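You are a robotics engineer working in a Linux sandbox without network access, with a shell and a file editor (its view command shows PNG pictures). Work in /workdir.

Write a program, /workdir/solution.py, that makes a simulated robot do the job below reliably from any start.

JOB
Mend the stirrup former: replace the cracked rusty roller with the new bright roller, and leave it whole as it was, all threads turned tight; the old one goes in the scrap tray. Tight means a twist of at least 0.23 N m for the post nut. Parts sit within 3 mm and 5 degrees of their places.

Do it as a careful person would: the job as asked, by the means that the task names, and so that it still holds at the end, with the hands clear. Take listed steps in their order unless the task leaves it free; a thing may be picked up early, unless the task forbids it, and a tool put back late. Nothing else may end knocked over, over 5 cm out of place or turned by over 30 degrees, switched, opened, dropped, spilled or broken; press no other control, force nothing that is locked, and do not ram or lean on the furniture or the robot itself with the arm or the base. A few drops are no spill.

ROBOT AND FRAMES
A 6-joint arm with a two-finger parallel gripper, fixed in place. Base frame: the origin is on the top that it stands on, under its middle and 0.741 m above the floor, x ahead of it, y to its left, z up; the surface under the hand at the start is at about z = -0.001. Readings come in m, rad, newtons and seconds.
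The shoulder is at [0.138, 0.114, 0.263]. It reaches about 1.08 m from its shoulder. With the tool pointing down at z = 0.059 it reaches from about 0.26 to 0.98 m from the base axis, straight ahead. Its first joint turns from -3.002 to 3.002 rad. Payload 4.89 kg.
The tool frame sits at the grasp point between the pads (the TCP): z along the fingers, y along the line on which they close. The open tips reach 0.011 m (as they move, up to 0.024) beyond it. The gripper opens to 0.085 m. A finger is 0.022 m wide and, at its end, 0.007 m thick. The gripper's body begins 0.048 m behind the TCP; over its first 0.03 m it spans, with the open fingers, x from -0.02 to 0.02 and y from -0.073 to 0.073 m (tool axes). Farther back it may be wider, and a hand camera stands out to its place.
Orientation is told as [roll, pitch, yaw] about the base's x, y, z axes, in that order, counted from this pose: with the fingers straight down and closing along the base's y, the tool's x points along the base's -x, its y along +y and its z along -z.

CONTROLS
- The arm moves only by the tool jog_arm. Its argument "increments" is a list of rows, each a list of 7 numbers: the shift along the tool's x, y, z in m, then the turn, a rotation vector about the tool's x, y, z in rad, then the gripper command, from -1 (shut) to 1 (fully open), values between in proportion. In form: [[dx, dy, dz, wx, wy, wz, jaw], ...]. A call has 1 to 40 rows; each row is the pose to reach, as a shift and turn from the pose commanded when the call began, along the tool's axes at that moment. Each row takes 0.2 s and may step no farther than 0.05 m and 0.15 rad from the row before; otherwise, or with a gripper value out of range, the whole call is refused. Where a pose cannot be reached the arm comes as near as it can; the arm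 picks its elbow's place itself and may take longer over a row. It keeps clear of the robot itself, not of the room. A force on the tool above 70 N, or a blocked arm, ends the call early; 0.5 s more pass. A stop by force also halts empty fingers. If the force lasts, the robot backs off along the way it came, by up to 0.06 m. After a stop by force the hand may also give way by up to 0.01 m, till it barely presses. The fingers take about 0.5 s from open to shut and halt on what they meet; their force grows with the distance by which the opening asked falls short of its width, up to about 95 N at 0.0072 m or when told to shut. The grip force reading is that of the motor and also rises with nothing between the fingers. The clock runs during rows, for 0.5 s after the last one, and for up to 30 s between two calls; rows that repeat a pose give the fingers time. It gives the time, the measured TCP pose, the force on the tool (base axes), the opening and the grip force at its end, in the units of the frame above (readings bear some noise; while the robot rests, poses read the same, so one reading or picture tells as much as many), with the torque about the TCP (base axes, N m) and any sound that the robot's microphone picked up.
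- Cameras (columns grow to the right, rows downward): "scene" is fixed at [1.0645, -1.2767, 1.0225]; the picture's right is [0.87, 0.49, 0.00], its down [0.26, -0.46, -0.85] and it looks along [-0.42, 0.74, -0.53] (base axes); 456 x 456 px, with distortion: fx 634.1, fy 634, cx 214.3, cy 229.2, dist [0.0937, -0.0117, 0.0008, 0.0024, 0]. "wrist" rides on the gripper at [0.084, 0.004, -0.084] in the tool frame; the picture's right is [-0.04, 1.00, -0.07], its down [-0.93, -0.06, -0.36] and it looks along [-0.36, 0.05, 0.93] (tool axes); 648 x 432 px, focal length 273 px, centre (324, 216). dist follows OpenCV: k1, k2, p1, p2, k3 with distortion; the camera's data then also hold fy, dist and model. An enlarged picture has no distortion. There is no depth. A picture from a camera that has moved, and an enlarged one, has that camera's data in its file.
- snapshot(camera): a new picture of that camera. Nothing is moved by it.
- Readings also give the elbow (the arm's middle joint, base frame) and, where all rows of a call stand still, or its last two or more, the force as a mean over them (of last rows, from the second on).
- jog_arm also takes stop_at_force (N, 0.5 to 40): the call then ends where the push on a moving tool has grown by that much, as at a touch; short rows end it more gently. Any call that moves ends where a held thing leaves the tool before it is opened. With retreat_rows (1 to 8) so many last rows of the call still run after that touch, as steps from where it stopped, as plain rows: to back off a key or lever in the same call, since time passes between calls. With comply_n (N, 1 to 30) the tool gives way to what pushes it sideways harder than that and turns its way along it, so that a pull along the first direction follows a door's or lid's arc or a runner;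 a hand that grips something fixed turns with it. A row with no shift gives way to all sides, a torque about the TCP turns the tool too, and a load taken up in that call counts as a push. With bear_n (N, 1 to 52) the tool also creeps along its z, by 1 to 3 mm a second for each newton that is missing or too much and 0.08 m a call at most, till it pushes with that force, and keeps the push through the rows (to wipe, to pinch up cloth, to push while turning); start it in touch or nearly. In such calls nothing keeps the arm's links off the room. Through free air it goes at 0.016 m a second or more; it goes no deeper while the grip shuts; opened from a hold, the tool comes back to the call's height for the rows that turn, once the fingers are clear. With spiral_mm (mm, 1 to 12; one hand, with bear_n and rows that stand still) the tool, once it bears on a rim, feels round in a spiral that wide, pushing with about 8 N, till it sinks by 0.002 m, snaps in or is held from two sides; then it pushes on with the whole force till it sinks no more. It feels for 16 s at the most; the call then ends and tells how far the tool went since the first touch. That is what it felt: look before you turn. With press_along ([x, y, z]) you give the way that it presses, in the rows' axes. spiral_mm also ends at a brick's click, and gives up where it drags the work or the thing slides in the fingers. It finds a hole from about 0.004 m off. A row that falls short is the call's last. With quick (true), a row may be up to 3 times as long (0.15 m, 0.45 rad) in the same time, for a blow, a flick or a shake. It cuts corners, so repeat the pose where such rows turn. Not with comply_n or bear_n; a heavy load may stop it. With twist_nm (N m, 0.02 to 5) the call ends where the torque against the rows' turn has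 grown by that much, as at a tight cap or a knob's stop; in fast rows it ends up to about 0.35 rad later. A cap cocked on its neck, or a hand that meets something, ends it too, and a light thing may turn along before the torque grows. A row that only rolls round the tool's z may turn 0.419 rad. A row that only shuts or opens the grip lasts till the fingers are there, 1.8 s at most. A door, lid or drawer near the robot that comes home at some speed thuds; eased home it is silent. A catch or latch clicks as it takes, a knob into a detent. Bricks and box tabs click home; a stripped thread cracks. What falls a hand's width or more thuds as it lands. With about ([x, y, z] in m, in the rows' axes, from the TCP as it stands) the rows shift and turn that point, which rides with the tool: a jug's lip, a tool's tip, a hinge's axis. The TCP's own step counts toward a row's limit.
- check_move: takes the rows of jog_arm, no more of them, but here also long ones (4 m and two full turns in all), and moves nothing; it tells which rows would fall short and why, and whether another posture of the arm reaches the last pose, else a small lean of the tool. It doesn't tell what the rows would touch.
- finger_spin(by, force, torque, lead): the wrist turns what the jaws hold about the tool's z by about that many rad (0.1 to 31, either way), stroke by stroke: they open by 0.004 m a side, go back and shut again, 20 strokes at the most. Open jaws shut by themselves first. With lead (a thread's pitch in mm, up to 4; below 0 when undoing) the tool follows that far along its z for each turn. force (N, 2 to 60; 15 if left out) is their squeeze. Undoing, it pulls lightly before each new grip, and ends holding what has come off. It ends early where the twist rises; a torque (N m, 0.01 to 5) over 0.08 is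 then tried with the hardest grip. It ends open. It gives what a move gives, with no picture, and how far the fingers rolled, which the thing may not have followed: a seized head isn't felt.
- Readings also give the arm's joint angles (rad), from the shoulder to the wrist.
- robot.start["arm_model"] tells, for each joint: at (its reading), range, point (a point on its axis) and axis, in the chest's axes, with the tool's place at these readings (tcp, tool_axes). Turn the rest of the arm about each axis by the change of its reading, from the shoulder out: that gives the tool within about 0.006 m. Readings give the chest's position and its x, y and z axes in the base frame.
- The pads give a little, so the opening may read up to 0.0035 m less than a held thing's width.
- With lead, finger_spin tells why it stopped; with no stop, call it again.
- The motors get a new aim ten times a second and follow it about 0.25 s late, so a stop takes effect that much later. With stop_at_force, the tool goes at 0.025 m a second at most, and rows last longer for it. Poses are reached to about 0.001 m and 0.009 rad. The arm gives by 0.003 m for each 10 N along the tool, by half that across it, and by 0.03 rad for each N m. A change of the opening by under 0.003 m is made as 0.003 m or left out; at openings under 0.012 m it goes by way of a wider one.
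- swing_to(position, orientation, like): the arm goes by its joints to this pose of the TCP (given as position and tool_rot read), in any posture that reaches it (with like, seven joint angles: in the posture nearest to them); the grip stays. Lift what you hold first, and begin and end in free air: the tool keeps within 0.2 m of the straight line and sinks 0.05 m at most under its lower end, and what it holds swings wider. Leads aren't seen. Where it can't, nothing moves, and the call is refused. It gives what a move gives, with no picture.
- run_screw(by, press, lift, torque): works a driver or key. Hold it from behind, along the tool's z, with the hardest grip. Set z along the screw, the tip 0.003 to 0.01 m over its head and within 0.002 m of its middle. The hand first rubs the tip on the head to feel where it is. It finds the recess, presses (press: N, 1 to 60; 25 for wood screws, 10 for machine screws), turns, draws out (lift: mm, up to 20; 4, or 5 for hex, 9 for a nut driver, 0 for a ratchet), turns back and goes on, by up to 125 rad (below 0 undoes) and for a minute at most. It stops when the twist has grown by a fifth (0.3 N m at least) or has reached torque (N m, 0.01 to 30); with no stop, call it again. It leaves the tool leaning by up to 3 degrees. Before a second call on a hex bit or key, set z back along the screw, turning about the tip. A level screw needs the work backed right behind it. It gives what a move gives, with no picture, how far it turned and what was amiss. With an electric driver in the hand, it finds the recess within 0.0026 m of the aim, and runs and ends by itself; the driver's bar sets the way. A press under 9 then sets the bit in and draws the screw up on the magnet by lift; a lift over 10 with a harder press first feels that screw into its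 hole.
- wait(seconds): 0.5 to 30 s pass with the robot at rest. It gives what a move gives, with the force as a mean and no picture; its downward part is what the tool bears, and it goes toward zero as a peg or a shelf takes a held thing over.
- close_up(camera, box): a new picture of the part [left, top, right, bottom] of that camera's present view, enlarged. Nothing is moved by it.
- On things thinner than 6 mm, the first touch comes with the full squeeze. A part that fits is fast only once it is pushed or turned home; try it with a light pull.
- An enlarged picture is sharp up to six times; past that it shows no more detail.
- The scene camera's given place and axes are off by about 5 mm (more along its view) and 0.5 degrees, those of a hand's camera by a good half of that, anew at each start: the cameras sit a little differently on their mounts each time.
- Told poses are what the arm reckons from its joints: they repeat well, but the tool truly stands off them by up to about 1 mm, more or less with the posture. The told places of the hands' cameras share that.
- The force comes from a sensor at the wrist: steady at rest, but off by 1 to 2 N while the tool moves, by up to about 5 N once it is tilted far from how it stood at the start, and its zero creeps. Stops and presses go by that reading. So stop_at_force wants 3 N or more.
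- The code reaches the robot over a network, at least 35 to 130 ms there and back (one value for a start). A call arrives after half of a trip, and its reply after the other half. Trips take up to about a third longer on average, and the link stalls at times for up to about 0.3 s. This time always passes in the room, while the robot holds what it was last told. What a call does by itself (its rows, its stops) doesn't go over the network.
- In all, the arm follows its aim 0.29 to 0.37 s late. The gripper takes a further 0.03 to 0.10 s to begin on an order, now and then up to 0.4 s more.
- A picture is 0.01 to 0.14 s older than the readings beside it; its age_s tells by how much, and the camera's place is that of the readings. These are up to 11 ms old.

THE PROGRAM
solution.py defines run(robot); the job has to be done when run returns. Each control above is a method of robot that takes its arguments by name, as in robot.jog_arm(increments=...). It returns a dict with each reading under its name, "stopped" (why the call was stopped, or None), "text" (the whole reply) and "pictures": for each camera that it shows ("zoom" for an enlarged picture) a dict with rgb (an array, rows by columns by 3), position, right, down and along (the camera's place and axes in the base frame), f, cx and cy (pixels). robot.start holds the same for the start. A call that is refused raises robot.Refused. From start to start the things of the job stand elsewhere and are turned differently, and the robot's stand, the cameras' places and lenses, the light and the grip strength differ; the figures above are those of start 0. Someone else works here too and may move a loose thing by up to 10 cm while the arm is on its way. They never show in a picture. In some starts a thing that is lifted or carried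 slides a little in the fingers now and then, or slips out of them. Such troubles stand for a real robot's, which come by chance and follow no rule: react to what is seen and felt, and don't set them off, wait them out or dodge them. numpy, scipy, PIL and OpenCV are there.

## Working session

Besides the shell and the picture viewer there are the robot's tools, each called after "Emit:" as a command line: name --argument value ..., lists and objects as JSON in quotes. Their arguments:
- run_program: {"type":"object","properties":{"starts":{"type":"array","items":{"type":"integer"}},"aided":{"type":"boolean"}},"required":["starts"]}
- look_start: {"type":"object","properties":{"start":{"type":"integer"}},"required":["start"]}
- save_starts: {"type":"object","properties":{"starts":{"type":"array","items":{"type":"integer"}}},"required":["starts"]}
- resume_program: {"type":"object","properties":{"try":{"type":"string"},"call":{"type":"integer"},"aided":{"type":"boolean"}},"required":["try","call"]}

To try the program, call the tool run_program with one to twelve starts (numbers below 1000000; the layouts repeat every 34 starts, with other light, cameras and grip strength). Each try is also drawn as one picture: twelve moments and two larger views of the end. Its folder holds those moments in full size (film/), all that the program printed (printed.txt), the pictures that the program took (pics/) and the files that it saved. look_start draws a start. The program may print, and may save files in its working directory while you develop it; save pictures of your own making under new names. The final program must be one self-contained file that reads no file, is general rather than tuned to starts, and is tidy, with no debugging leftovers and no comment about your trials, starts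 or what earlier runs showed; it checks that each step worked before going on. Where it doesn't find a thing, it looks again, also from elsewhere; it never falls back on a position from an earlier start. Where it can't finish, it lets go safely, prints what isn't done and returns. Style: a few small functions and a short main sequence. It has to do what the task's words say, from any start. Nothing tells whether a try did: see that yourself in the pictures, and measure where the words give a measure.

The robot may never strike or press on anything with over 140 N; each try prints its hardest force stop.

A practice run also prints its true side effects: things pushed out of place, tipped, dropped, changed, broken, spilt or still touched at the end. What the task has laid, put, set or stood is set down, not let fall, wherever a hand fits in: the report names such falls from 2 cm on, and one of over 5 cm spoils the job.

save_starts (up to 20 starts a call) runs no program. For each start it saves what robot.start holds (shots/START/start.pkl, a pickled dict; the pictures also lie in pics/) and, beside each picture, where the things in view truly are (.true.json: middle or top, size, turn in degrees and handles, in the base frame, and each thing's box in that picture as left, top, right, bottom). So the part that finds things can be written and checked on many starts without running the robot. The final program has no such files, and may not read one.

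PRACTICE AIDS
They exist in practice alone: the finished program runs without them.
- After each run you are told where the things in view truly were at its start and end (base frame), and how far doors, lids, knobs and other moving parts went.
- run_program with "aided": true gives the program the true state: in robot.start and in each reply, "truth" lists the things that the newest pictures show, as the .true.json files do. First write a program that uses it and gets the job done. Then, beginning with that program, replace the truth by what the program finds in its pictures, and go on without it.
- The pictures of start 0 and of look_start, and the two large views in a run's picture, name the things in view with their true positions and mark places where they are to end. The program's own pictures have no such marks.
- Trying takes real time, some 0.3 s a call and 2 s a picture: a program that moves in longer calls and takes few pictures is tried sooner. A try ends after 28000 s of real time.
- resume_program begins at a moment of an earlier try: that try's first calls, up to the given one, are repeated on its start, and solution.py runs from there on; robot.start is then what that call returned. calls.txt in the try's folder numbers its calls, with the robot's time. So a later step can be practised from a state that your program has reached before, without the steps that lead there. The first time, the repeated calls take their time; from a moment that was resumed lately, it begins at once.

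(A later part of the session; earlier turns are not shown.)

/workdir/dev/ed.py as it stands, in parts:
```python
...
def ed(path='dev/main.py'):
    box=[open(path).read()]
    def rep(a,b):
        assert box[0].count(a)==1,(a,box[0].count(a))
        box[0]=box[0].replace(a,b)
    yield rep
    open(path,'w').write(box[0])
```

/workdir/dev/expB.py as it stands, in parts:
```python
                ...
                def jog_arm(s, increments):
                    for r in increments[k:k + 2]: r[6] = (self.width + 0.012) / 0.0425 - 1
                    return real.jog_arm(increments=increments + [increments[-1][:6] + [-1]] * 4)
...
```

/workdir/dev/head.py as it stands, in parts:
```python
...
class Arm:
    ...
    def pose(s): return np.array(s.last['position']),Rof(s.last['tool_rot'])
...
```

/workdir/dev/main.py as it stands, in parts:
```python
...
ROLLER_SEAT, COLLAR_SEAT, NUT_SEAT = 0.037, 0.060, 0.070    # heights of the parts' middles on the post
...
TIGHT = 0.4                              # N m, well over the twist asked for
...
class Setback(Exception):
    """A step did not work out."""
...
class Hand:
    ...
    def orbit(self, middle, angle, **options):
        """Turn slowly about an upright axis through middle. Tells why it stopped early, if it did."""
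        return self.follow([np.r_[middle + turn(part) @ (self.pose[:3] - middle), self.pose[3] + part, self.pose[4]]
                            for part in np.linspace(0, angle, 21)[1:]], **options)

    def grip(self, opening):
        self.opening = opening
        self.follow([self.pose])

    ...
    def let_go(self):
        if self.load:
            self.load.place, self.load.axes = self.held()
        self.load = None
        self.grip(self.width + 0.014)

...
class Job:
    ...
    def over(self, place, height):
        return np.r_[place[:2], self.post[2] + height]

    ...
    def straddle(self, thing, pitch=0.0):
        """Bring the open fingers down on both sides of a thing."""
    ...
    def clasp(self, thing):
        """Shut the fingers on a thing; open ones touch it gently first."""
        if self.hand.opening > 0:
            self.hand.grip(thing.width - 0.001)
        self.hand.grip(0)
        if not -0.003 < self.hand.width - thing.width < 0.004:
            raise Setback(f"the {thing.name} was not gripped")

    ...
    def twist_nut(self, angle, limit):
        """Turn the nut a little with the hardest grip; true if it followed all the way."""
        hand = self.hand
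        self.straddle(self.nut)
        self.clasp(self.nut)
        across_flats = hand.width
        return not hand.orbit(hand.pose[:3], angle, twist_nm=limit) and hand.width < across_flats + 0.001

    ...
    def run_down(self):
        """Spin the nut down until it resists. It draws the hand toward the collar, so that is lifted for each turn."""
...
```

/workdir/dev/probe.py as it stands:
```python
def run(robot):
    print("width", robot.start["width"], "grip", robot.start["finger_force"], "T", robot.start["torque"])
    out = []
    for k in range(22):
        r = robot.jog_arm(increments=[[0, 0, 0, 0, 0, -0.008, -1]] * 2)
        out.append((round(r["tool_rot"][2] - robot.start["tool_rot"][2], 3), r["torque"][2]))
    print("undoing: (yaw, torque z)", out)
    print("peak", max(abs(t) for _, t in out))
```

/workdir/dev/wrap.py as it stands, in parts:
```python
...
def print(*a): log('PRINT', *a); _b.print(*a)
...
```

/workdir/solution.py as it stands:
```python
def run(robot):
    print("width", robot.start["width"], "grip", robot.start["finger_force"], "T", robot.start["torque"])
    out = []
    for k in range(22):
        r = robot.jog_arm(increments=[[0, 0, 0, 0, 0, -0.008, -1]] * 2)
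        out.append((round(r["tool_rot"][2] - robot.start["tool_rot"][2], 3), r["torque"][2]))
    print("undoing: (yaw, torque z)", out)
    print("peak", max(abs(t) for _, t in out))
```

Emit:
resume_program --try "047_start170" --call 291

```text
start 170: the program ran to its end; ended at 776 s after 22 calls; force stops 0; side effects: mend nut is still touched; picture: runs/049_start170/film.png
truly, at the start (base frame, m): bright roller middle [0.32, -0.12, 0.015], turned -118.0 degrees; brass collar middle [0.345, 0.083, 0.059], turned -40.0 degrees; post nut middle [0.345, 0.083, 0.069], turned -40.0 degrees; cracked rusty roller middle [0.345, 0.083, 0.036], turned -40.0 degrees; mend tray top [0.542, -0.163, 0.003], turned -45.0 degrees; stirrup former lever middle [0.29, 0.158, 0.018], turned to 0.0 degrees (shut 0.0, open 100.0); leaflet middle [0.678, 0.123, 0.132], turned -42.0 degrees; combination spanner middle [0.622, -0.035, 0.018], turned -49.0 degrees; scrap tray middle [0.542, -0.163, 0.016], turned -45.0 degrees
truly, at the end (base frame, m): bright roller middle [0.346, 0.083, 0.036], turned -77.0 degrees; brass collar middle [0.345, 0.083, 0.059], turned -45.0 degrees; post nut middle [0.345, 0.083, 0.069], turned -3.0 degrees; cracked rusty roller middle [0.543, -0.162, 0.019], turned -40.0 degrees; mend tray top [0.542, -0.163, 0.003], turned -45.0 degrees; stirrup former lever middle [0.29, 0.158, 0.018], turned to 0.0 degrees (shut 0.0, open 100.0); combination spanner middle [0.622, -0.035, 0.018], turned -49.0 degrees; scrap tray middle [0.542, -0.163, 0.016], turned -45.0 degrees; leaflet middle [0.678, 0.123, 0.132], turned -42.0 degrees
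truly, parts that move: stirrup former lever turns from 0 (shut) to 100 (open) degrees: 0 at the start, 0 to 0 on the way, 0 at the end
width 0.0171 grip 62.3 T [-0.08, 0.12, -0.1]
undoing: (yaw, torque z) [(0.008, -0.1), (0.014, -0.15), (0.02, -0.19), (0.029, -0.27), (0.033, -0.2), (0.043, -0.29), (0.052, -0.22), (0.062, -0.18), (0.066, -0.12), (0.075, -0.15), (0.086, -0.19), (0.095, -0.19), (0.097, -0.07), (0.108, -0.27), (0.118, -0.2), (0.122, -0.1), (0.134, -0.3), (0.144, -0.26), (0.148, -0.28), (0.16, -0.2), (0.164, -0.24), (0.176, -0.08)]
peak 0.3
```

Emit:
resume_program --try "047_start171" --call 252

```text
start 171: the program ran to its end; ended at 726 s after 22 calls; force stops 0; side effects: mend nut is still touched; picture: runs/050_start171/film.png
truly, at the start (base frame, m): bright roller middle [0.564, -0.189, 0.014], turned 57.0 degrees; brass collar middle [0.439, -0.054, 0.058], turned -40.0 degrees; post nut middle [0.439, -0.054, 0.068], turned -40.0 degrees; cracked rusty roller middle [0.439, -0.054, 0.035], turned -40.0 degrees; mend tray top [0.515, -0.334, 0.002], turned -48.0 degrees; scrap tray middle [0.515, -0.334, 0.015], turned -48.0 degrees
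truly, at the end (base frame, m): bright roller middle [0.439, -0.053, 0.035], turned 57.0 degrees; brass collar middle [0.44, -0.054, 0.058], turned -40.0 degrees; post nut middle [0.439, -0.054, 0.068], turned -63.0 degrees; cracked rusty roller middle [0.516, -0.333, 0.018], turned -40.0 degrees; mend tray top [0.515, -0.334, 0.002], turned -48.0 degrees; stirrup former lever middle [0.384, 0.022, 0.017], turned to 0.0 degrees (shut 0.0, open 100.0); scrap tray middle [0.515, -0.334, 0.015], turned -48.0 degrees; leaflet middle [0.773, 0.028, 0.13], turned -47.0 degrees; combination spanner middle [0.737, -0.189, 0.016], turned -62.0 degrees
truly, parts that move: stirrup former lever turns from 0 (shut) to 100 (open) degrees: 0 at the start, 0 to 0 on the way, 0 at the end
width 0.0173 grip 38.8 T [-0.06, -0.01, -0.03]
undoing: (yaw, torque z) [(0.01, -0.07), (0.018, -0.11), (0.025, -0.11), (0.029, -0.13), (0.035, -0.09), (0.04, -0.23), (0.052, -0.22), (0.056, -0.17), (0.066, -0.27), (0.075, -0.26), (0.08, -0.22), (0.087, -0.33), (0.096, -0.31), (0.105, -0.37), (0.112, -0.4), (0.12, -0.38), (0.127, -0.4), (0.135, -0.37), (0.143, -0.37), (0.15, -0.37), (0.157, -0.35), (0.166, -0.44)]
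peak 0.44
```

Emit:
resume_program --try "047_start172" --call 314

```text
start 172: the program ran to its end; ended at 883 s after 22 calls; force stops 0; side effects: mend nut is still touched; picture: runs/051_start172/film.png
truly, at the start (base frame, m): bright roller middle [0.498, -0.204, 0.014], turned 130.0 degrees; brass collar middle [0.418, -0.053, 0.058], turned -43.0 degrees; post nut middle [0.418, -0.053, 0.068], turned -43.0 degrees; cracked rusty roller middle [0.418, -0.053, 0.035], turned -43.0 degrees; mend tray top [0.56, -0.375, 0.002], turned -34.0 degrees; leaflet middle [0.76, 0.091, 0.13], turned -45.0 degrees; stirrup former lever middle [0.367, 0.026, 0.017], turned to 0.0 degrees (shut 0.0, open 100.0); combination spanner middle [0.676, -0.187, 0.016], turned -43.0 degrees
truly, at the end (base frame, m): bright roller middle [0.418, -0.053, 0.035], turned 130.0 degrees; brass collar middle [0.418, -0.053, 0.058], turned -43.0 degrees; post nut middle [0.418, -0.053, 0.068], turned 0.0 degrees; cracked rusty roller middle [0.562, -0.375, 0.018], turned -44.0 degrees; mend tray top [0.56, -0.375, 0.002], turned -34.0 degrees; stirrup former lever middle [0.367, 0.026, 0.017], turned to 0.0 degrees (shut 0.0, open 100.0); combination spanner middle [0.676, -0.187, 0.016], turned -43.0 degrees; scrap tray middle [0.56, -0.375, 0.015], turned -34.0 degrees; leaflet middle [0.76, 0.091, 0.13], turned -45.0 degrees
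truly, parts that move: stirrup former lever turns from 0 (shut) to 100 (open) degrees: 0 at the start, 0 to 0 on the way, 0 at the end
width 0.0197 grip 29.4 T [0.02, -0.1, 0.18]
undoing: (yaw, torque z) [(0.0, -0.03), (0.005, -0.08), (0.014, -0.1), (0.024, -0.09), (0.031, -0.05), (0.04, -0.1), (0.047, -0.09), (0.054, -0.1), (0.065, -0.07), (0.071, -0.08), (0.083, -0.08), (0.093, -0.06), (0.099, -0.08), (0.107, -0.08), (0.113, -0.06), (0.122, -0.07), (0.131, -0.07), (0.138, -0.04), (0.146, -0.04), (0.154, -0.03), (0.162, 0.03), (0.171, -0.02)]
peak 0.1
```

Emit:
resume_program --try "047_start174" --call 265

```text
start 174: the program ran to its end; ended at 757 s after 22 calls; force stops 0; side effects: mend nut is still touched; picture: runs/052_start174/film.png
truly, at the start (base frame, m): bright roller middle [0.357, -0.296, 0.012], turned 133.0 degrees; brass collar middle [0.361, -0.128, 0.057], turned -43.0 degrees; post nut middle [0.361, -0.128, 0.067], turned -43.0 degrees; cracked rusty roller middle [0.361, -0.128, 0.034], turned -43.0 degrees; mend tray top [0.464, -0.413, 0.0], turned -179.0 degrees; scrap tray middle [0.464, -0.413, 0.014], turned -179.0 degrees
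truly, at the end (base frame, m): bright roller middle [0.361, -0.128, 0.034], turned 132.0 degrees; brass collar middle [0.36, -0.128, 0.057], turned -42.0 degrees; post nut middle [0.361, -0.128, 0.067], turned -67.0 degrees; cracked rusty roller middle [0.464, -0.412, 0.016], turned -43.0 degrees; mend tray top [0.464, -0.413, 0.0], turned -179.0 degrees; stirrup former lever middle [0.31, -0.05, 0.016], turned to 0.0 degrees (shut 0.0, open 100.0); leaflet middle [0.608, -0.01, 0.129], turned -43.0 degrees; combination spanner middle [0.591, -0.229, 0.015], turned -28.0 degrees; scrap tray middle [0.464, -0.413, 0.014], turned -179.0 degrees
truly, parts that move: stirrup former lever turns from 0 (shut) to 100 (open) degrees: 0 at the start, 0 to 0 on the way, 0 at the end
width 0.0173 grip 36.4 T [0.04, 0.08, 0.04]
undoing: (yaw, torque z) [(0.012, 0.01), (0.016, -0.05), (0.021, -0.23), (0.03, -0.23), (0.035, -0.11), (0.044, -0.39), (0.052, -0.39), (0.061, -0.29), (0.07, -0.21), (0.073, -0.02), (0.082, -0.17), (0.093, -0.34), (0.101, -0.31), (0.11, -0.22), (0.113, -0.15), (0.124, -0.29), (0.132, -0.36), (0.143, -0.22), (0.146, -0.08), (0.157, -0.34), (0.168, -0.09), (0.178, -0.13)]
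peak 0.39
```

Emit:
resume_program --try "047_start175" --call 252

```text
start 175: the program ran to its end; ended at 746 s after 22 calls; force stops 0; side effects: mend nut is still touched; picture: runs/053_start175/film.png
truly, at the start (base frame, m): bright roller middle [0.366, -0.353, 0.01], turned 81.0 degrees; brass collar middle [0.346, -0.587, 0.054], turned 96.0 degrees; post nut middle [0.346, -0.587, 0.064], turned 96.0 degrees; cracked rusty roller middle [0.346, -0.587, 0.032], turned 96.0 degrees; mend tray top [0.501, -0.349, -0.002], turned 107.0 degrees; leaflet middle [0.018, -0.614, 0.127], turned 90.0 degrees; combination spanner middle [0.228, -0.293, 0.013], turned 79.0 degrees; stirrup former lever middle [0.332, -0.68, 0.013], turned to 0.0 degrees (shut 0.0, open 100.0)
truly, at the end (base frame, m): bright roller middle [0.346, -0.587, 0.032], turned 82.0 degrees; brass collar middle [0.347, -0.588, 0.054], turned 98.0 degrees; post nut middle [0.346, -0.587, 0.064], turned -62.0 degrees; cracked rusty roller middle [0.498, -0.35, 0.014], turned 95.0 degrees; mend tray top [0.501, -0.349, -0.002], turned 107.0 degrees; stirrup former lever middle [0.332, -0.68, 0.013], turned to 0.0 degrees (shut 0.0, open 100.0); scrap tray middle [0.501, -0.349, 0.012], turned 107.0 degrees; leaflet middle [0.018, -0.614, 0.127], turned 90.0 degrees; combination spanner middle [0.228, -0.293, 0.013], turned 79.0 degrees
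truly, parts that move: stirrup former lever turns from 0 (shut) to 100 (open) degrees: 0 at the start, 0 to 0 on the way, 0 at the end
width 0.0172 grip 35.6 T [-0.08, 0.0, -0.08]
undoing: (yaw, torque z) [(0.012, -0.12), (0.018, -0.11), (0.024, -0.12), (0.032, -0.19), (0.038, -0.18), (0.051, -0.24), (0.054, -0.18), (0.065, -0.22), (0.07, -0.21), (0.079, -0.26), (0.088, -0.28), (0.092, -0.34), (0.101, -0.36), (0.11, -0.35), (0.119, -0.4), (0.126, -0.33), (0.135, -0.35), (0.143, -0.27), (0.151, -0.44), (0.159, -0.26), (0.168, -0.4), (0.171, -0.17)]
peak 0.44
```

Emit:
resume_program --try "047_start179" --call 313

```text
start 179: the program ran to its end; ended at 874 s after 22 calls; force stops 0; side effects: mend nut is still touched; picture: runs/054_start179/film.png
truly, at the start (base frame, m): bright roller middle [0.414, -0.041, 0.015], turned 159.0 degrees; brass collar middle [0.623, -0.081, 0.059], turned -176.0 degrees; post nut middle [0.623, -0.081, 0.069], turned -176.0 degrees; cracked rusty roller middle [0.623, -0.081, 0.037], turned -176.0 degrees; mend tray top [0.475, 0.127, 0.003], turned 107.0 degrees; leaflet middle [0.402, -0.426, 0.132], turned 178.0 degrees; combination spanner middle [0.349, -0.179, 0.018], turned -176.0 degrees
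truly, at the end (base frame, m): bright roller middle [0.623, -0.081, 0.037], turned 160.0 degrees; brass collar middle [0.623, -0.081, 0.059], turned -175.0 degrees; post nut middle [0.623, -0.081, 0.069], turned 60.0 degrees; cracked rusty roller middle [0.474, 0.126, 0.019], turned -176.0 degrees; mend tray top [0.475, 0.127, 0.003], turned 107.0 degrees; stirrup former lever middle [0.716, -0.098, 0.018], turned to 0.0 degrees (shut 0.0, open 100.0); scrap tray middle [0.475, 0.127, 0.017], turned 107.0 degrees; combination spanner middle [0.35, -0.18, 0.018], turned -175.0 degrees; leaflet middle [0.402, -0.426, 0.132], turned 178.0 degrees
truly, parts that move: stirrup former lever turns from 0 (shut) to 100 (open) degrees: 0 at the start, 0 to 0 on the way, 0 at the end
width 0.017 grip 43.4 T [-0.06, -0.27, -0.05]
undoing: (yaw, torque z) [(0.012, -0.03), (0.018, -0.15), (0.023, -0.21), (0.032, -0.31), (0.038, -0.35), (0.048, -0.35), (0.054, -0.44), (0.063, -0.41), (0.07, -0.38), (0.077, -0.28), (0.086, -0.4), (0.093, -0.38), (0.099, -0.33), (0.108, -0.39), (0.117, -0.26), (0.126, -0.38), (0.133, -0.41), (0.141, -0.37), (0.15, -0.4), (0.159, -0.25), (0.167, -0.35), (0.178, -0.36)]
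peak 0.44
```

Emit:
resume_program --try "047_start181" --call 344

```text
start 181: the program ran to its end; ended at 913 s after 22 calls; force stops 0; side effects: mend nut is still touched; picture: runs/055_start181/film.png
truly, at the start (base frame, m): bright roller middle [0.485, -0.48, 0.008], turned 14.0 degrees; brass collar middle [0.313, -0.61, 0.052], turned 91.0 degrees; post nut middle [0.313, -0.61, 0.062], turned 91.0 degrees; cracked rusty roller middle [0.313, -0.61, 0.029], turned 91.0 degrees; mend tray top [0.363, -0.291, -0.004], turned 100.0 degrees; leaflet middle [0.022, -0.553, 0.124], turned 78.0 degrees; stirrup former lever middle [0.292, -0.701, 0.011], turned to 0.0 degrees (shut 0.0, open 100.0); combination spanner middle [0.216, -0.328, 0.01], turned 79.0 degrees; scrap tray middle [0.363, -0.291, 0.009], turned 100.0 degrees
truly, at the end (base frame, m): bright roller middle [0.313, -0.61, 0.029], turned 14.0 degrees; brass collar middle [0.313, -0.61, 0.052], turned 92.0 degrees; post nut middle [0.313, -0.61, 0.062], turned -62.0 degrees; cracked rusty roller middle [0.36, -0.291, 0.012], turned 91.0 degrees; mend tray top [0.363, -0.291, -0.004], turned 100.0 degrees; stirrup former lever middle [0.292, -0.701, 0.011], turned to 0.0 degrees (shut 0.0, open 100.0); leaflet middle [0.022, -0.553, 0.124], turned 78.0 degrees; combination spanner middle [0.216, -0.329, 0.01], turned 79.0 degrees; scrap tray middle [0.363, -0.291, 0.009], turned 100.0 degrees
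truly, parts that move: stirrup former lever turns from 0 (shut) to 100 (open) degrees: 0 at the start, 0 to 0 on the way, 0 at the end
width 0.0172 grip 37.2 T [-0.24, 0.02, 0.03]
undoing: (yaw, torque z) [(0.01, 0.02), (0.019, -0.01), (0.026, -0.1), (0.031, -0.13), (0.036, -0.08), (0.043, -0.17), (0.056, -0.21), (0.059, -0.16), (0.064, -0.13), (0.075, -0.21), (0.083, -0.3), (0.088, -0.25), (0.095, -0.34), (0.104, -0.34), (0.113, -0.32), (0.122, -0.28), (0.127, -0.1), (0.134, -0.29), (0.143, -0.28), (0.15, -0.25), (0.159, -0.34), (0.167, -0.36)]
peak 0.36
```

Emit:
resume_program --try "047_start182" --call 311

```text
start 182: the program ran to its end; ended at 835 s after 22 calls; force stops 0; side effects: mend nut is still touched; picture: runs/056_start182/film.png
truly, at the start (base frame, m): bright roller middle [0.586, -0.223, 0.013], turned -108.0 degrees; brass collar middle [0.43, -0.063, 0.057], turned -50.0 degrees; post nut middle [0.43, -0.063, 0.067], turned -50.0 degrees; cracked rusty roller middle [0.43, -0.063, 0.035], turned -50.0 degrees; mend tray top [0.486, -0.345, 0.001], turned -64.0 degrees; scrap tray middle [0.486, -0.345, 0.015], turned -64.0 degrees
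truly, at the end (base frame, m): bright roller middle [0.431, -0.063, 0.035], turned -108.0 degrees; brass collar middle [0.431, -0.063, 0.057], turned -50.0 degrees; post nut middle [0.43, -0.063, 0.067], turned 3.0 degrees; cracked rusty roller middle [0.487, -0.342, 0.017], turned -50.0 degrees; mend tray top [0.486, -0.345, 0.001], turned -64.0 degrees; stirrup former lever middle [0.389, 0.021, 0.016], turned to 0.0 degrees (shut 0.0, open 100.0); leaflet middle [0.725, 0.0, 0.13], turned -52.0 degrees; scrap tray middle [0.486, -0.345, 0.015], turned -64.0 degrees; combination spanner middle [0.673, -0.213, 0.016], turned -46.0 degrees
truly, parts that move: stirrup former lever turns from 0 (shut) to 100 (open) degrees: 0 at the start, 0 to 0 on the way, 0 at the end
width 0.0172 grip 38.4 T [0.05, 0.03, 0.15]
undoing: (yaw, torque z) [(0.007, 0.13), (0.016, 0.13), (0.021, 0.08), (0.033, 0.06), (0.035, 0.02), (0.042, -0.07), (0.047, -0.17), (0.051, -0.3), (0.061, -0.29), (0.07, -0.34), (0.074, -0.25), (0.084, -0.28), (0.091, -0.35), (0.101, -0.32), (0.11, -0.35), (0.114, -0.24), (0.122, -0.31), (0.133, -0.29), (0.143, -0.3), (0.145, -0.19), (0.155, -0.3), (0.166, -0.28)]
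peak 0.35
```

Emit:
resume_program --try "047_start184" --call 281

```text
start 184: the program ran to its end; ended at 763 s after 22 calls; force stops 0; side effects: mend nut is still touched; picture: runs/057_start184/film.png
truly, at the start (base frame, m): bright roller middle [0.146, 0.611, 0.012], turned 1.0 degrees; brass collar middle [0.287, 0.596, 0.056], turned -91.0 degrees; post nut middle [0.287, 0.596, 0.066], turned -91.0 degrees; cracked rusty roller middle [0.287, 0.596, 0.034], turned -91.0 degrees; mend tray top [0.235, 0.381, 0.0], turned -150.0 degrees; leaflet middle [0.54, 0.42, 0.129], turned -94.0 degrees; combination spanner middle [0.37, 0.334, 0.015], turned -88.0 degrees; scrap tray middle [0.235, 0.381, 0.014], turned -150.0 degrees; stirrup former lever middle [0.311, 0.687, 0.015], turned to 0.0 degrees (shut 0.0, open 100.0)
truly, at the end (base frame, m): bright roller middle [0.287, 0.596, 0.034], turned 1.0 degrees; brass collar middle [0.287, 0.596, 0.056], turned -90.0 degrees; post nut middle [0.287, 0.596, 0.066], turned 53.0 degrees; cracked rusty roller middle [0.237, 0.38, 0.016], turned -90.0 degrees; mend tray top [0.235, 0.381, 0.0], turned -150.0 degrees; stirrup former lever middle [0.311, 0.687, 0.015], turned to 0.0 degrees (shut 0.0, open 100.0); scrap tray middle [0.235, 0.381, 0.014], turned -150.0 degrees; combination spanner middle [0.37, 0.334, 0.015], turned -88.0 degrees; leaflet middle [0.54, 0.42, 0.129], turned -94.0 degrees
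truly, parts that move: stirrup former lever turns from 0 (shut) to 100 (open) degrees: 0 at the start, 0 to 0 on the way, 0 at the end
width 0.0169 grip 47.5 T [-0.11, -0.02, 0.07]
undoing: (yaw, torque z) [(0.007, -0.13), (0.011, -0.16), (0.02, -0.32), (0.023, -0.2), (0.03, -0.35), (0.037, -0.22), (0.046, -0.35), (0.054, -0.28), (0.063, -0.22), (0.072, -0.28), (0.08, -0.3), (0.091, -0.29), (0.1, -0.21), (0.101, -0.22), (0.112, -0.19), (0.121, -0.27), (0.131, -0.15), (0.14, -0.3), (0.144, -0.16), (0.154, -0.25), (0.164, -0.14), (0.175, -0.18)]
peak 0.35
```

Emit:
resume_program --try "047_start185" --call 311

```text
start 185: the program ran to its end; ended at 844 s after 22 calls; force stops 0; side effects: mend nut is still touched; picture: runs/058_start185/film.png
truly, at the start (base frame, m): bright roller middle [0.339, -0.29, 0.014], turned 124.0 degrees; brass collar middle [0.323, -0.098, 0.058], turned -45.0 degrees; post nut middle [0.323, -0.098, 0.068], turned -45.0 degrees; cracked rusty roller middle [0.323, -0.098, 0.035], turned -45.0 degrees; mend tray top [0.462, -0.442, 0.002], turned -32.0 degrees; leaflet middle [0.65, -0.015, 0.13], turned -47.0 degrees; stirrup former lever middle [0.274, -0.018, 0.017], turned to 0.0 degrees (shut 0.0, open 100.0); combination spanner middle [0.577, -0.24, 0.016], turned -45.0 degrees
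truly, at the end (base frame, m): bright roller middle [0.323, -0.099, 0.035], turned 164.0 degrees; brass collar middle [0.322, -0.098, 0.058], turned -44.0 degrees; post nut middle [0.323, -0.098, 0.068], turned 1.0 degrees; cracked rusty roller middle [0.463, -0.441, 0.018], turned -84.0 degrees; mend tray top [0.462, -0.442, 0.002], turned -32.0 degrees; stirrup former lever middle [0.274, -0.018, 0.017], turned to 0.0 degrees (shut 0.0, open 100.0); combination spanner middle [0.577, -0.24, 0.016], turned -50.0 degrees; leaflet middle [0.65, -0.015, 0.13], turned -47.0 degrees; scrap tray middle [0.462, -0.442, 0.015], turned -32.0 degrees
truly, parts that move: stirrup former lever turns from 0 (shut) to 100 (open) degrees: 0 at the start, 0 to 0 on the way, 0 at the end
width 0.0173 grip 28.1 T [-0.01, 0.04, 0.08]
undoing: (yaw, torque z) [(0.007, 0.08), (0.019, 0.03), (0.022, 0.16), (0.033, 0.02), (0.041, -0.01), (0.047, -0.08), (0.054, -0.13), (0.057, -0.14), (0.061, -0.19), (0.073, -0.22), (0.076, -0.21), (0.087, -0.24), (0.098, -0.32), (0.101, -0.2), (0.111, -0.32), (0.12, -0.27), (0.124, -0.19), (0.134, -0.34), (0.144, -0.28), (0.153, -0.34), (0.157, -0.25), (0.165, -0.21)]
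peak 0.34
```

Emit:
resume_program --try "047_start188" --call 260

```text
start 188: the program ran to its end; ended at 722 s after 22 calls; force stops 0; side effects: mend nut is still touched; picture: runs/059_start188/film.png
truly, at the start (base frame, m): bright roller middle [0.341, -0.181, 0.016], turned 1.0 degrees; brass collar middle [0.415, -0.034, 0.06], turned -45.0 degrees; post nut middle [0.415, -0.034, 0.07], turned -45.0 degrees; cracked rusty roller middle [0.415, -0.034, 0.037], turned -45.0 degrees; mend tray top [0.505, -0.257, 0.004], turned 108.0 degrees; scrap tray middle [0.505, -0.257, 0.017], turned 108.0 degrees
truly, at the end (base frame, m): bright roller middle [0.415, -0.035, 0.037], turned 1.0 degrees; brass collar middle [0.415, -0.034, 0.06], turned -44.0 degrees; post nut middle [0.415, -0.034, 0.07], turned -63.0 degrees; cracked rusty roller middle [0.506, -0.255, 0.02], turned -45.0 degrees; mend tray top [0.505, -0.257, 0.004], turned 108.0 degrees; stirrup former lever middle [0.366, 0.046, 0.019], turned to 0.0 degrees (shut 0.0, open 100.0); scrap tray middle [0.505, -0.257, 0.017], turned 108.0 degrees; combination spanner middle [0.671, -0.174, 0.018], turned -44.0 degrees; leaflet middle [0.761, 0.02, 0.132], turned -46.0 degrees
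truly, parts that move: stirrup former lever turns from 0 (shut) to 100 (open) degrees: 0 at the start, 0 to 0 on the way, 0 at the end
width 0.0173 grip 65.2 T [0.09, 0.03, 0.0]
undoing: (yaw, torque z) [(0.007, -0.02), (0.014, -0.12), (0.019, -0.1), (0.03, -0.28), (0.034, -0.3), (0.042, -0.38), (0.049, -0.37), (0.058, -0.36), (0.065, -0.37), (0.072, -0.4), (0.079, -0.32), (0.086, -0.32), (0.092, -0.43), (0.1, -0.35), (0.107, -0.46), (0.114, -0.44), (0.122, -0.4), (0.136, -0.45), (0.14, -0.29), (0.147, -0.4), (0.154, -0.43), (0.162, -0.36)]
peak 0.46
```

```bash
cd /workdir && cp dev/main.py solution.py && cmp solution.py runs/047_start170/solution.py && echo restored
```

```text
restored
```

```bash
cd /workdir && cat > dev/probe2.py <<'EOF'
def run(robot):
    print(robot.start["text"][:400])
    print("width", robot.start["width"], "grip", robot.start["finger_force"], "T", robot.start["torque"], robot.start["stopped"])
    j = 0.03 / 0.0425 - 1
    robot.jog_arm(increments=[[0, 0, 0, 0, 0, 0, j]])
    r = robot.jog_arm(increments=[[0, 0, 0, 0, 0, -0.1 * k, j] for k in range(1, 6)])
    robot.jog_arm(increments=[[0, 0, 0, 0, 0, 0, 0.016 / 0.0425 - 1]])
    r0 = robot.jog_arm(increments=[[0, 0, 0, 0, 0, 0, -1]])
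    print("regrip", r0["width"], r0["finger_force"], r0["torque"], r0["tool_rot"])
    out = []
    for k in range(40):
        r = robot.jog_arm(increments=[[0, 0, 0, 0, 0, -0.008, -1]] * 2)
        out.append((round(r["tool_rot"][2] - r0["tool_rot"][2], 3), r["torque"][2], round(r["width"] * 1000, 1)))
    print("undoing: (yaw, torque z, width)", out)
    print("peak", max(abs(t) for _, t, _ in out))
EOF
cp dev/probe2.py solution.py
```

```text
(no output)
```

Emit:
resume_program --try "047_start172" --call 314

```text
start 172: the program ran to its end; ended at 908 s after 44 calls; force stops 0; side effects: mend nut is still touched; picture: runs/060_start172/film.png
truly, at the start (base frame, m): bright roller middle [0.498, -0.204, 0.014], turned 130.0 degrees; brass collar middle [0.418, -0.053, 0.058], turned -43.0 degrees; post nut middle [0.418, -0.053, 0.068], turned -43.0 degrees; cracked rusty roller middle [0.418, -0.053, 0.035], turned -43.0 degrees; mend tray top [0.56, -0.375, 0.002], turned -34.0 degrees; leaflet middle [0.76, 0.091, 0.13], turned -45.0 degrees; stirrup former lever middle [0.367, 0.026, 0.017], turned to 0.0 degrees (shut 0.0, open 100.0); combination spanner middle [0.676, -0.187, 0.016], turned -43.0 degrees
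truly, at the end (base frame, m): bright roller middle [0.418, -0.053, 0.035], turned 130.0 degrees; brass collar middle [0.418, -0.053, 0.058], turned -42.0 degrees; post nut middle [0.418, -0.053, 0.068], turned 18.0 degrees; cracked rusty roller middle [0.562, -0.375, 0.018], turned -44.0 degrees; mend tray top [0.56, -0.375, 0.002], turned -34.0 degrees; stirrup former lever middle [0.367, 0.026, 0.017], turned to 0.0 degrees (shut 0.0, open 100.0); combination spanner middle [0.676, -0.187, 0.016], turned -43.0 degrees; scrap tray middle [0.56, -0.375, 0.015], turned -34.0 degrees; leaflet middle [0.76, 0.091, 0.13], turned -45.0 degrees
truly, parts that move: stirrup former lever turns from 0 (shut) to 100 (open) degrees: 0 at the start, 0 to 0 on the way, 0 at the end
time_s: 857.7
position: [0.4183, -0.0529, 0.0905]
tool_rot: [0.0, 0.003, 0.016]
ft_force: [-0.8, -0.3, 0.7]
torque: [0.02, -0.1, 0.18]
width: 0.0197
finger_force: 29.4
joint angles: [-0.524, 0.147, 0.0, 2.532, 2.677, 1.573, -0.539]
elbow: [0.117, -0.0251, 0.683]
joints allow a turn about the tool's z of: [3.491, -2.443]
chest position: [0.0, 0.0, 0.2631]
chest axes: [[1.0, 0.0, 0.0], [0.0, 1.0, 0.
width 0.0197 grip 29.4 T [0.02, -0.1, 0.18] None
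regrip 0.0167 26.0 [-0.01, -0.01, 0.01] [0.0, 0.003, 0.51]
undoing: (yaw, torque z, width) [(0.003, -0.18, 16.7), (0.014, -0.23, 17.3), (0.017, -0.22, 17.3), (0.028, -0.26, 17.3), (0.032, -0.21, 17.3), (0.041, -0.22, 17.3), (0.052, -0.29, 17.3), (0.055, -0.17, 17.3), (0.064, -0.33, 17.3), (0.075, -0.25, 17.3), (0.085, -0.31, 17.3), (0.089, -0.2, 17.3), (0.099, -0.25, 17.3), (0.109, -0.27, 17.3), (0.113, -0.22, 17.3), (0.123, -0.2, 17.3), (0.136, -0.2, 17.3), (0.139, -0.25, 17.3), (0.151, -0.19, 17.3), (0.155, -0.18, 17.3), (0.167, -0.18, 17.3), (0.171, -0.15, 17.3), (0.184, -0.14, 17.3), (0.19, -0.13, 17.3), (0.198, -0.12, 17.3), (0.207, -0.13, 17.3), (0.213, -0.08, 17.3), (0.223, -0.09, 17.3), (0.23, -0.08, 17.3), (0.242, -0.05, 17.3), (0.251, -0.01, 17.3), (0.26, -0.01, 16.7), (0.267, -0.01, 16.7), (0.276, -0.01, 16.7), (0.284, -0.01, 16.7), (0.293, 0.0, 16.7), (0.3, -0.02, 16.7), (0.309, -0.01, 16.7), (0.317, 0.0, 16.7), (0.326, -0.01, 16.7)]
peak 0.33
```

```bash
cd /workdir && cp dev/main.py solution.py && echo restored
```

```text
restored
```

```bash
cd /workdir && cat dev/ed.py && grep -n "twist_nut\|TWIST" dev/wrap.py && cat dev/build.py && cat > /tmp/e.py <<'EOF'
import sys; sys.path.insert(0, 'dev')
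from ed import ed
with ed() as rep:
    rep('''TIGHT = 0.4                              # N m, well over the twist asked for
''', '''TIGHT, JUST_TIGHT = 0.4, 0.27            # N m: well over the twist asked for, and a little over it
''')
    rep('''        self.at, self.width = np.array(reply["position"]), reply["width"]
''', '''        self.at, self.width, self.twist = np.array(reply["position"]), reply["width"], reply["torque"][2]
''')
    rep('''        """Turn the nut a little with the hardest grip; true if it followed all the way."""
        hand = self.hand
        self.straddle(self.nut)
        self.clasp(self.nut)
        across_flats = hand.width
        return not hand.orbit(hand.pose[:3], angle, twist_nm=limit) and hand.width < across_flats + 0.001
''', '''        """Turn the nut a little with the hardest grip. Tells why it did not follow all the way, if it did not."""
        hand = self.hand
        self.straddle(self.nut)
        unloaded = hand.twist
        self.clasp(self.nut)
        across_flats, preload = hand.width, np.sign(angle) * (unloaded - hand.twist)
        reason = hand.orbit(hand.pose[:3], angle, twist_nm=float(max(limit - preload, 0.05)))
        return reason or ("the fingers slid off its flats" if hand.width > across_flats + 0.001 else "")
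''')
    rep('''        elif not self.twist_nut(0.5, 2.0):
''', '''        elif self.twist_nut(0.5, 2.0):
''')
    rep('''            loose = self.twist_nut(0.5, 2.0)
            self.hand.let_go()
            if loose:
''', '''            stuck = self.twist_nut(0.5, 2.0)
            self.hand.let_go()
            if not stuck:
''')
    rep('''        nut, home = self.nut, self.over(self.post, NUT_SEAT)
''', '''        nut, home, limit = self.nut, self.over(self.post, NUT_SEAT), TIGHT
''')
    rep('''        for _ in range(4):
            self.hand.let_go()
''', '''        for _ in range(5):
            self.hand.let_go()
''')
    rep('''            if not self.twist_nut(-0.5, TIGHT):
                if seated:
                    return
                break
            self.run_down()
        raise Setback("the nut did not go home")
''', '''            reason = self.twist_nut(-0.5, limit)
            if not reason:
                self.run_down()
            elif not seated:
                break
            elif "torque" in reason:
                return
            else:
                limit = JUST_TIGHT                  # a weak grip slides off before it shows the ample twist
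        raise Setback("the nut is not home and tight")
''')
EOF
python3 /tmp/e.py && awk 'length>120' dev/main.py; python3 dev/build.py main wrap && wc -l solution.py
```

```text
"""tiny helper: with ed() as rep: rep(old,new)"""
from contextlib import contextmanager
@contextmanager
def ed(path='dev/main.py'):
    box=[open(path).read()]
    def rep(a,b):
        assert box[0].count(a)==1,(a,box[0].count(a))
        box[0]=box[0].replace(a,b)
    yield rep
    open(path,'w').write(box[0])
39:        if name == 'twist_nut': log('  TWIST', a, r, self.hand.width)
42:for _n in 'find_former calibrate gauge_height examine search survey straddle check_hold put unscrew twist_nut use_spanner aim_jaw loosen_nut stow_spanner park scrap fit_on screw_on'.split():
"""python3 dev/build.py main wrap [exp] [RUN:CALL]  -> solution.py ; RUN:CALL embeds the job state saved there as _BLOB"""
import sys,re,pickle,base64
src=''
for f in sys.argv[1:]:
    if ':' in f:
        r,n=f.split(':'); src+='\n_BLOB = %r\n'%base64.b64encode(pickle.load(open(f'runs/{r}/states.pkl','rb'))[int(n)])
    else: src+=open('dev/'+f+'.py').read()
open('solution.py','w').write(src)
1032 solution.py
```

Emit:
run_program --starts '[172,185,162,170]' --aided true

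```text
start 172: the program ran to its end; ended at 923 s after 377 calls; force stops 0; side effects: none; picture: runs/061_start172/film.png
truly, at the start (base frame, m): bright roller middle [0.498, -0.204, 0.014], turned 130.0 degrees; brass collar middle [0.418, -0.053, 0.058], turned -43.0 degrees; post nut middle [0.418, -0.053, 0.068], turned -43.0 degrees; cracked rusty roller middle [0.418, -0.053, 0.035], turned -43.0 degrees; mend tray top [0.56, -0.375, 0.002], turned -34.0 degrees; leaflet middle [0.76, 0.091, 0.13], turned -45.0 degrees; stirrup former lever middle [0.367, 0.026, 0.017], turned to 0.0 degrees (shut 0.0, open 100.0); combination spanner middle [0.676, -0.187, 0.016], turned -43.0 degrees
truly, at the end (base frame, m): bright roller middle [0.418, -0.053, 0.035], turned 131.0 degrees; brass collar middle [0.418, -0.053, 0.058], turned -38.0 degrees; post nut middle [0.418, -0.053, 0.068], turned -1.0 degrees; cracked rusty roller middle [0.563, -0.376, 0.018], turned -71.0 degrees; mend tray top [0.56, -0.375, 0.002], turned -34.0 degrees; combination spanner middle [0.676, -0.187, 0.016], turned -44.0 degrees; leaflet middle [0.76, 0.091, 0.13], turned -45.0 degrees; scrap tray middle [0.56, -0.375, 0.015], turned -34.0 degrees
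truly, parts that move: stirrup former lever turns from 0 (shut) to 100 (open) degrees: 0 at the start, 0 to 0 on the way, -0 at the end
Setback: the rusty roller slipped out of the fingers.
The former is mended.

start 185: the program ran to its end; ended at 837 s after 334 calls; force stops 0; side effects: none; picture: runs/061_start185/film.png
truly, at the start (base frame, m): bright roller middle [0.339, -0.29, 0.014], turned 124.0 degrees; brass collar middle [0.323, -0.098, 0.058], turned -45.0 degrees; post nut middle [0.323, -0.098, 0.068], turned -45.0 degrees; cracked rusty roller middle [0.323, -0.098, 0.035], turned -45.0 degrees; mend tray top [0.462, -0.442, 0.002], turned -32.0 degrees; leaflet middle [0.65, -0.015, 0.13], turned -47.0 degrees; stirrup former lever middle [0.274, -0.018, 0.017], turned to 0.0 degrees (shut 0.0, open 100.0); combination spanner middle [0.577, -0.24, 0.016], turned -45.0 degrees
truly, at the end (base frame, m): bright roller middle [0.322, -0.098, 0.035], turned 134.0 degrees; brass collar middle [0.323, -0.099, 0.058], turned -46.0 degrees; post nut middle [0.323, -0.098, 0.068], turned -2.0 degrees; cracked rusty roller middle [0.462, -0.44, 0.018], turned -85.0 degrees; mend tray top [0.462, -0.442, 0.002], turned -32.0 degrees; combination spanner middle [0.577, -0.24, 0.016], turned -50.0 degrees; leaflet middle [0.65, -0.015, 0.13], turned -47.0 degrees; scrap tray middle [0.462, -0.442, 0.015], turned -32.0 degrees
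truly, parts that move: stirrup former lever turns from 0 (shut) to 100 (open) degrees: 0 at the start, 0 to 0 on the way, 0 at the end
Setback: the bright roller slipped out of the fingers.
The former is mended.

start 162: the program ran to its end; ended at 738 s after 285 calls; force stops 0; side effects: none; picture: runs/061_start162/film.png
truly, at the start (base frame, m): bright roller middle [0.539, -0.002, 0.011], turned -105.0 degrees; brass collar middle [0.405, -0.063, 0.055], turned -47.0 degrees; post nut middle [0.405, -0.063, 0.065], turned -47.0 degrees; cracked rusty roller middle [0.405, -0.063, 0.032], turned -47.0 degrees; mend tray top [0.536, -0.363, -0.001], turned -33.0 degrees; combination spanner middle [0.622, -0.182, 0.014], turned -101.0 degrees; scrap tray middle [0.536, -0.363, 0.012], turned -33.0 degrees; leaflet middle [0.803, -0.007, 0.127], turned -46.0 degrees; stirrup former lever middle [0.359, 0.018, 0.014], turned to 0.0 degrees (shut 0.0, open 100.0)
truly, at the end (base frame, m): bright roller middle [0.406, -0.064, 0.032], turned -106.0 degrees; brass collar middle [0.405, -0.064, 0.055], turned -46.0 degrees; post nut middle [0.405, -0.063, 0.065], turned -68.0 degrees; cracked rusty roller middle [0.536, -0.362, 0.015], turned -46.0 degrees; mend tray top [0.536, -0.363, -0.001], turned -33.0 degrees; scrap tray middle [0.536, -0.363, 0.012], turned -33.0 degrees; combination spanner middle [0.622, -0.182, 0.014], turned -101.0 degrees
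truly, parts that move: stirrup former lever turns from 0 (shut) to 100 (open) degrees: 0 at the start, 0 to 0 on the way, 0 at the end
The former is mended.

start 170: the program ran to its end; ended at 747 s after 289 calls; force stops 0; side effects: none; picture: runs/061_start170/film.png
truly, at the start (base frame, m): bright roller middle [0.32, -0.12, 0.015], turned -118.0 degrees; brass collar middle [0.345, 0.083, 0.059], turned -40.0 degrees; post nut middle [0.345, 0.083, 0.069], turned -40.0 degrees; cracked rusty roller middle [0.345, 0.083, 0.036], turned -40.0 degrees; mend tray top [0.542, -0.163, 0.003], turned -45.0 degrees; stirrup former lever middle [0.29, 0.158, 0.018], turned to 0.0 degrees (shut 0.0, open 100.0); leaflet middle [0.678, 0.123, 0.132], turned -42.0 degrees; combination spanner middle [0.622, -0.035, 0.018], turned -49.0 degrees; scrap tray middle [0.542, -0.163, 0.016], turned -45.0 degrees
truly, at the end (base frame, m): bright roller middle [0.345, 0.083, 0.036], turned -63.0 degrees; brass collar middle [0.346, 0.083, 0.059], turned -40.0 degrees; post nut middle [0.345, 0.083, 0.069], turned -71.0 degrees; cracked rusty roller middle [0.544, -0.162, 0.019], turned -35.0 degrees; mend tray top [0.542, -0.163, 0.003], turned -45.0 degrees; scrap tray middle [0.542, -0.163, 0.016], turned -45.0 degrees; combination spanner middle [0.622, -0.035, 0.018], turned -49.0 degrees; leaflet middle [0.678, 0.123, 0.132], turned -42.0 degrees
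truly, parts that move: stirrup former lever turns from 0 (shut) to 100 (open) degrees: 0 at the start, 0 to 0 on the way, 0 at the end
The former is mended.
```

```bash
cd /workdir && for d in $(ls -d runs/061_*); do echo == $d; n=$(grep -n "finger_spin" $d/log.txt | tail -1 | cut -d: -f1); sed -n "$((n)),\$p" $d/log.txt | grep -B3 -E "TWIST" | sed -E 's/rows \[[^]]*\]//; s/p \[[^]]*\] //; s/F \[[^]]*\] //; s/; the commanded.*//' | cut -c1-220; sed -n "${n}p" $d/log.txt | sed -E 's/p \[[^]]*\] //; s/F \[[^]]*\] //' | cut -c1-260; done
```

```text
== runs/061_start162
262 jog_arm 1  -> t 714.0 r [0.0, 0.0, 0.385] T [0.08, 0.03, 0.03] w 0.0173 g 8.2 
263 jog_arm 1  -> t 715.1 r [0.002, 0.0, 0.385] T [-0.39, -0.08, 0.2] w 0.0166 g 74.4 
264 jog_arm 20  0.22 -> t 716.1 r [0.0, 0.0, 0.382] T [0.37, -0.22, -0.1] w 0.0166 g 74.3 stopped in row 3: the torque grew by the amount asked
  TWIST (-0.5, 0.4) stopped in row 3: the torque grew by the amount asked
251 finger_spin 6.283185307179586 25 0.4 0.05 -> t 697.5 r [0.002, 0.003, -1.679] T [0.02, 0.04, -0.01] w 0.0256 g 0.1 the twist at the wrist rose to the torque asked for
== runs/061_start170
266 jog_arm 1  -> t 721.7 r [0.0, 0.002, 0.375] T [-0.05, 0.03, 0.0] w 0.0171 g 8.2 stopped in row 1: the held thing left the tool
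267 jog_arm 1  -> t 723.4 r [0.0, 0.002, 0.375] T [0.1, -0.12, -0.14] w 0.0168 g 63.9 
268 jog_arm 20  0.56 -> t 725.0 r [0.0, 0.002, 0.311] T [0.1, -0.03, -0.08] w 0.0171 g 64.3 stopped in row 4: the torque grew by the amount asked
  TWIST (-0.5, 0.4) stopped in row 4: the torque grew by the amount asked
255 finger_spin 6.283185307179586 25 0.4 0.05 -> t 703.5 r [-0.002, -0.044, -1.712] T [-0.08, -0.04, 0.0] w 0.0255 g 0.1 the twist at the wrist rose to the torque asked for
== runs/061_start172
348 jog_arm 1  -> t 889.2 r [0.003, 0.007, 0.506] T [0.15, -0.05, 0.02] w 0.0167 g 1.0 
349 jog_arm 1  -> t 890.1 r [0.003, 0.007, 0.506] T [0.2, -0.12, 0.01] w 0.0167 g 29.8 
350 jog_arm 20  0.39 -> t 892.6 r [0.002, 0.005, 0.426] T [0.14, -0.02, 0.13] w 0.0175 g 29.9 stopped in row 6: the torque grew by the amount asked
  TWIST (-0.5, 0.4) stopped in row 6: the torque grew by the amount asked
337 finger_spin 6.283185307179586 25 0.4 0.05 -> t 873.9 r [-0.01, 0.0, -0.749] T [-0.01, -0.03, 0.0] w 0.0297 g 0.0 the twist at the wrist rose to the torque asked for
== runs/061_start185
305 jog_arm 1  -> t 804.2 r [0.002, 0.0, 0.48] T [-0.1, 0.03, 0.02] w 0.0173 g 3.7 
306 jog_arm 1  -> t 805.3 r [0.002, 0.0, 0.48] T [-0.07, 0.07, 0.01] w 0.0167 g 27.2 
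307 jog_arm 20  0.39 -> t 806.6 r [0.0, 0.0, 0.447] T [-0.11, 0.06, 0.05] w 0.0173 g 28.8 stopped in row 3: the torque grew by the amount asked
  TWIST (-0.5, 0.4) stopped in row 3: the torque grew by the amount asked
294 finger_spin 6.283185307179586 25 0.4 0.05 -> t 787.2 r [-0.003, -0.016, -1.834] T [-0.03, 0.06, 0.01] w 0.0268 g 0.0 the twist at the wrist rose to the torque asked for
```

```bash
cd /workdir && cp dev/main.py solution.py && cp dev/main.py dev/main_062.py && python3 -m py_compile solution.py && grep -cE "truth|pickle|imwrite|open\(" solution.py; wc -l solution.py
```

```text
0
935 solution.py
```

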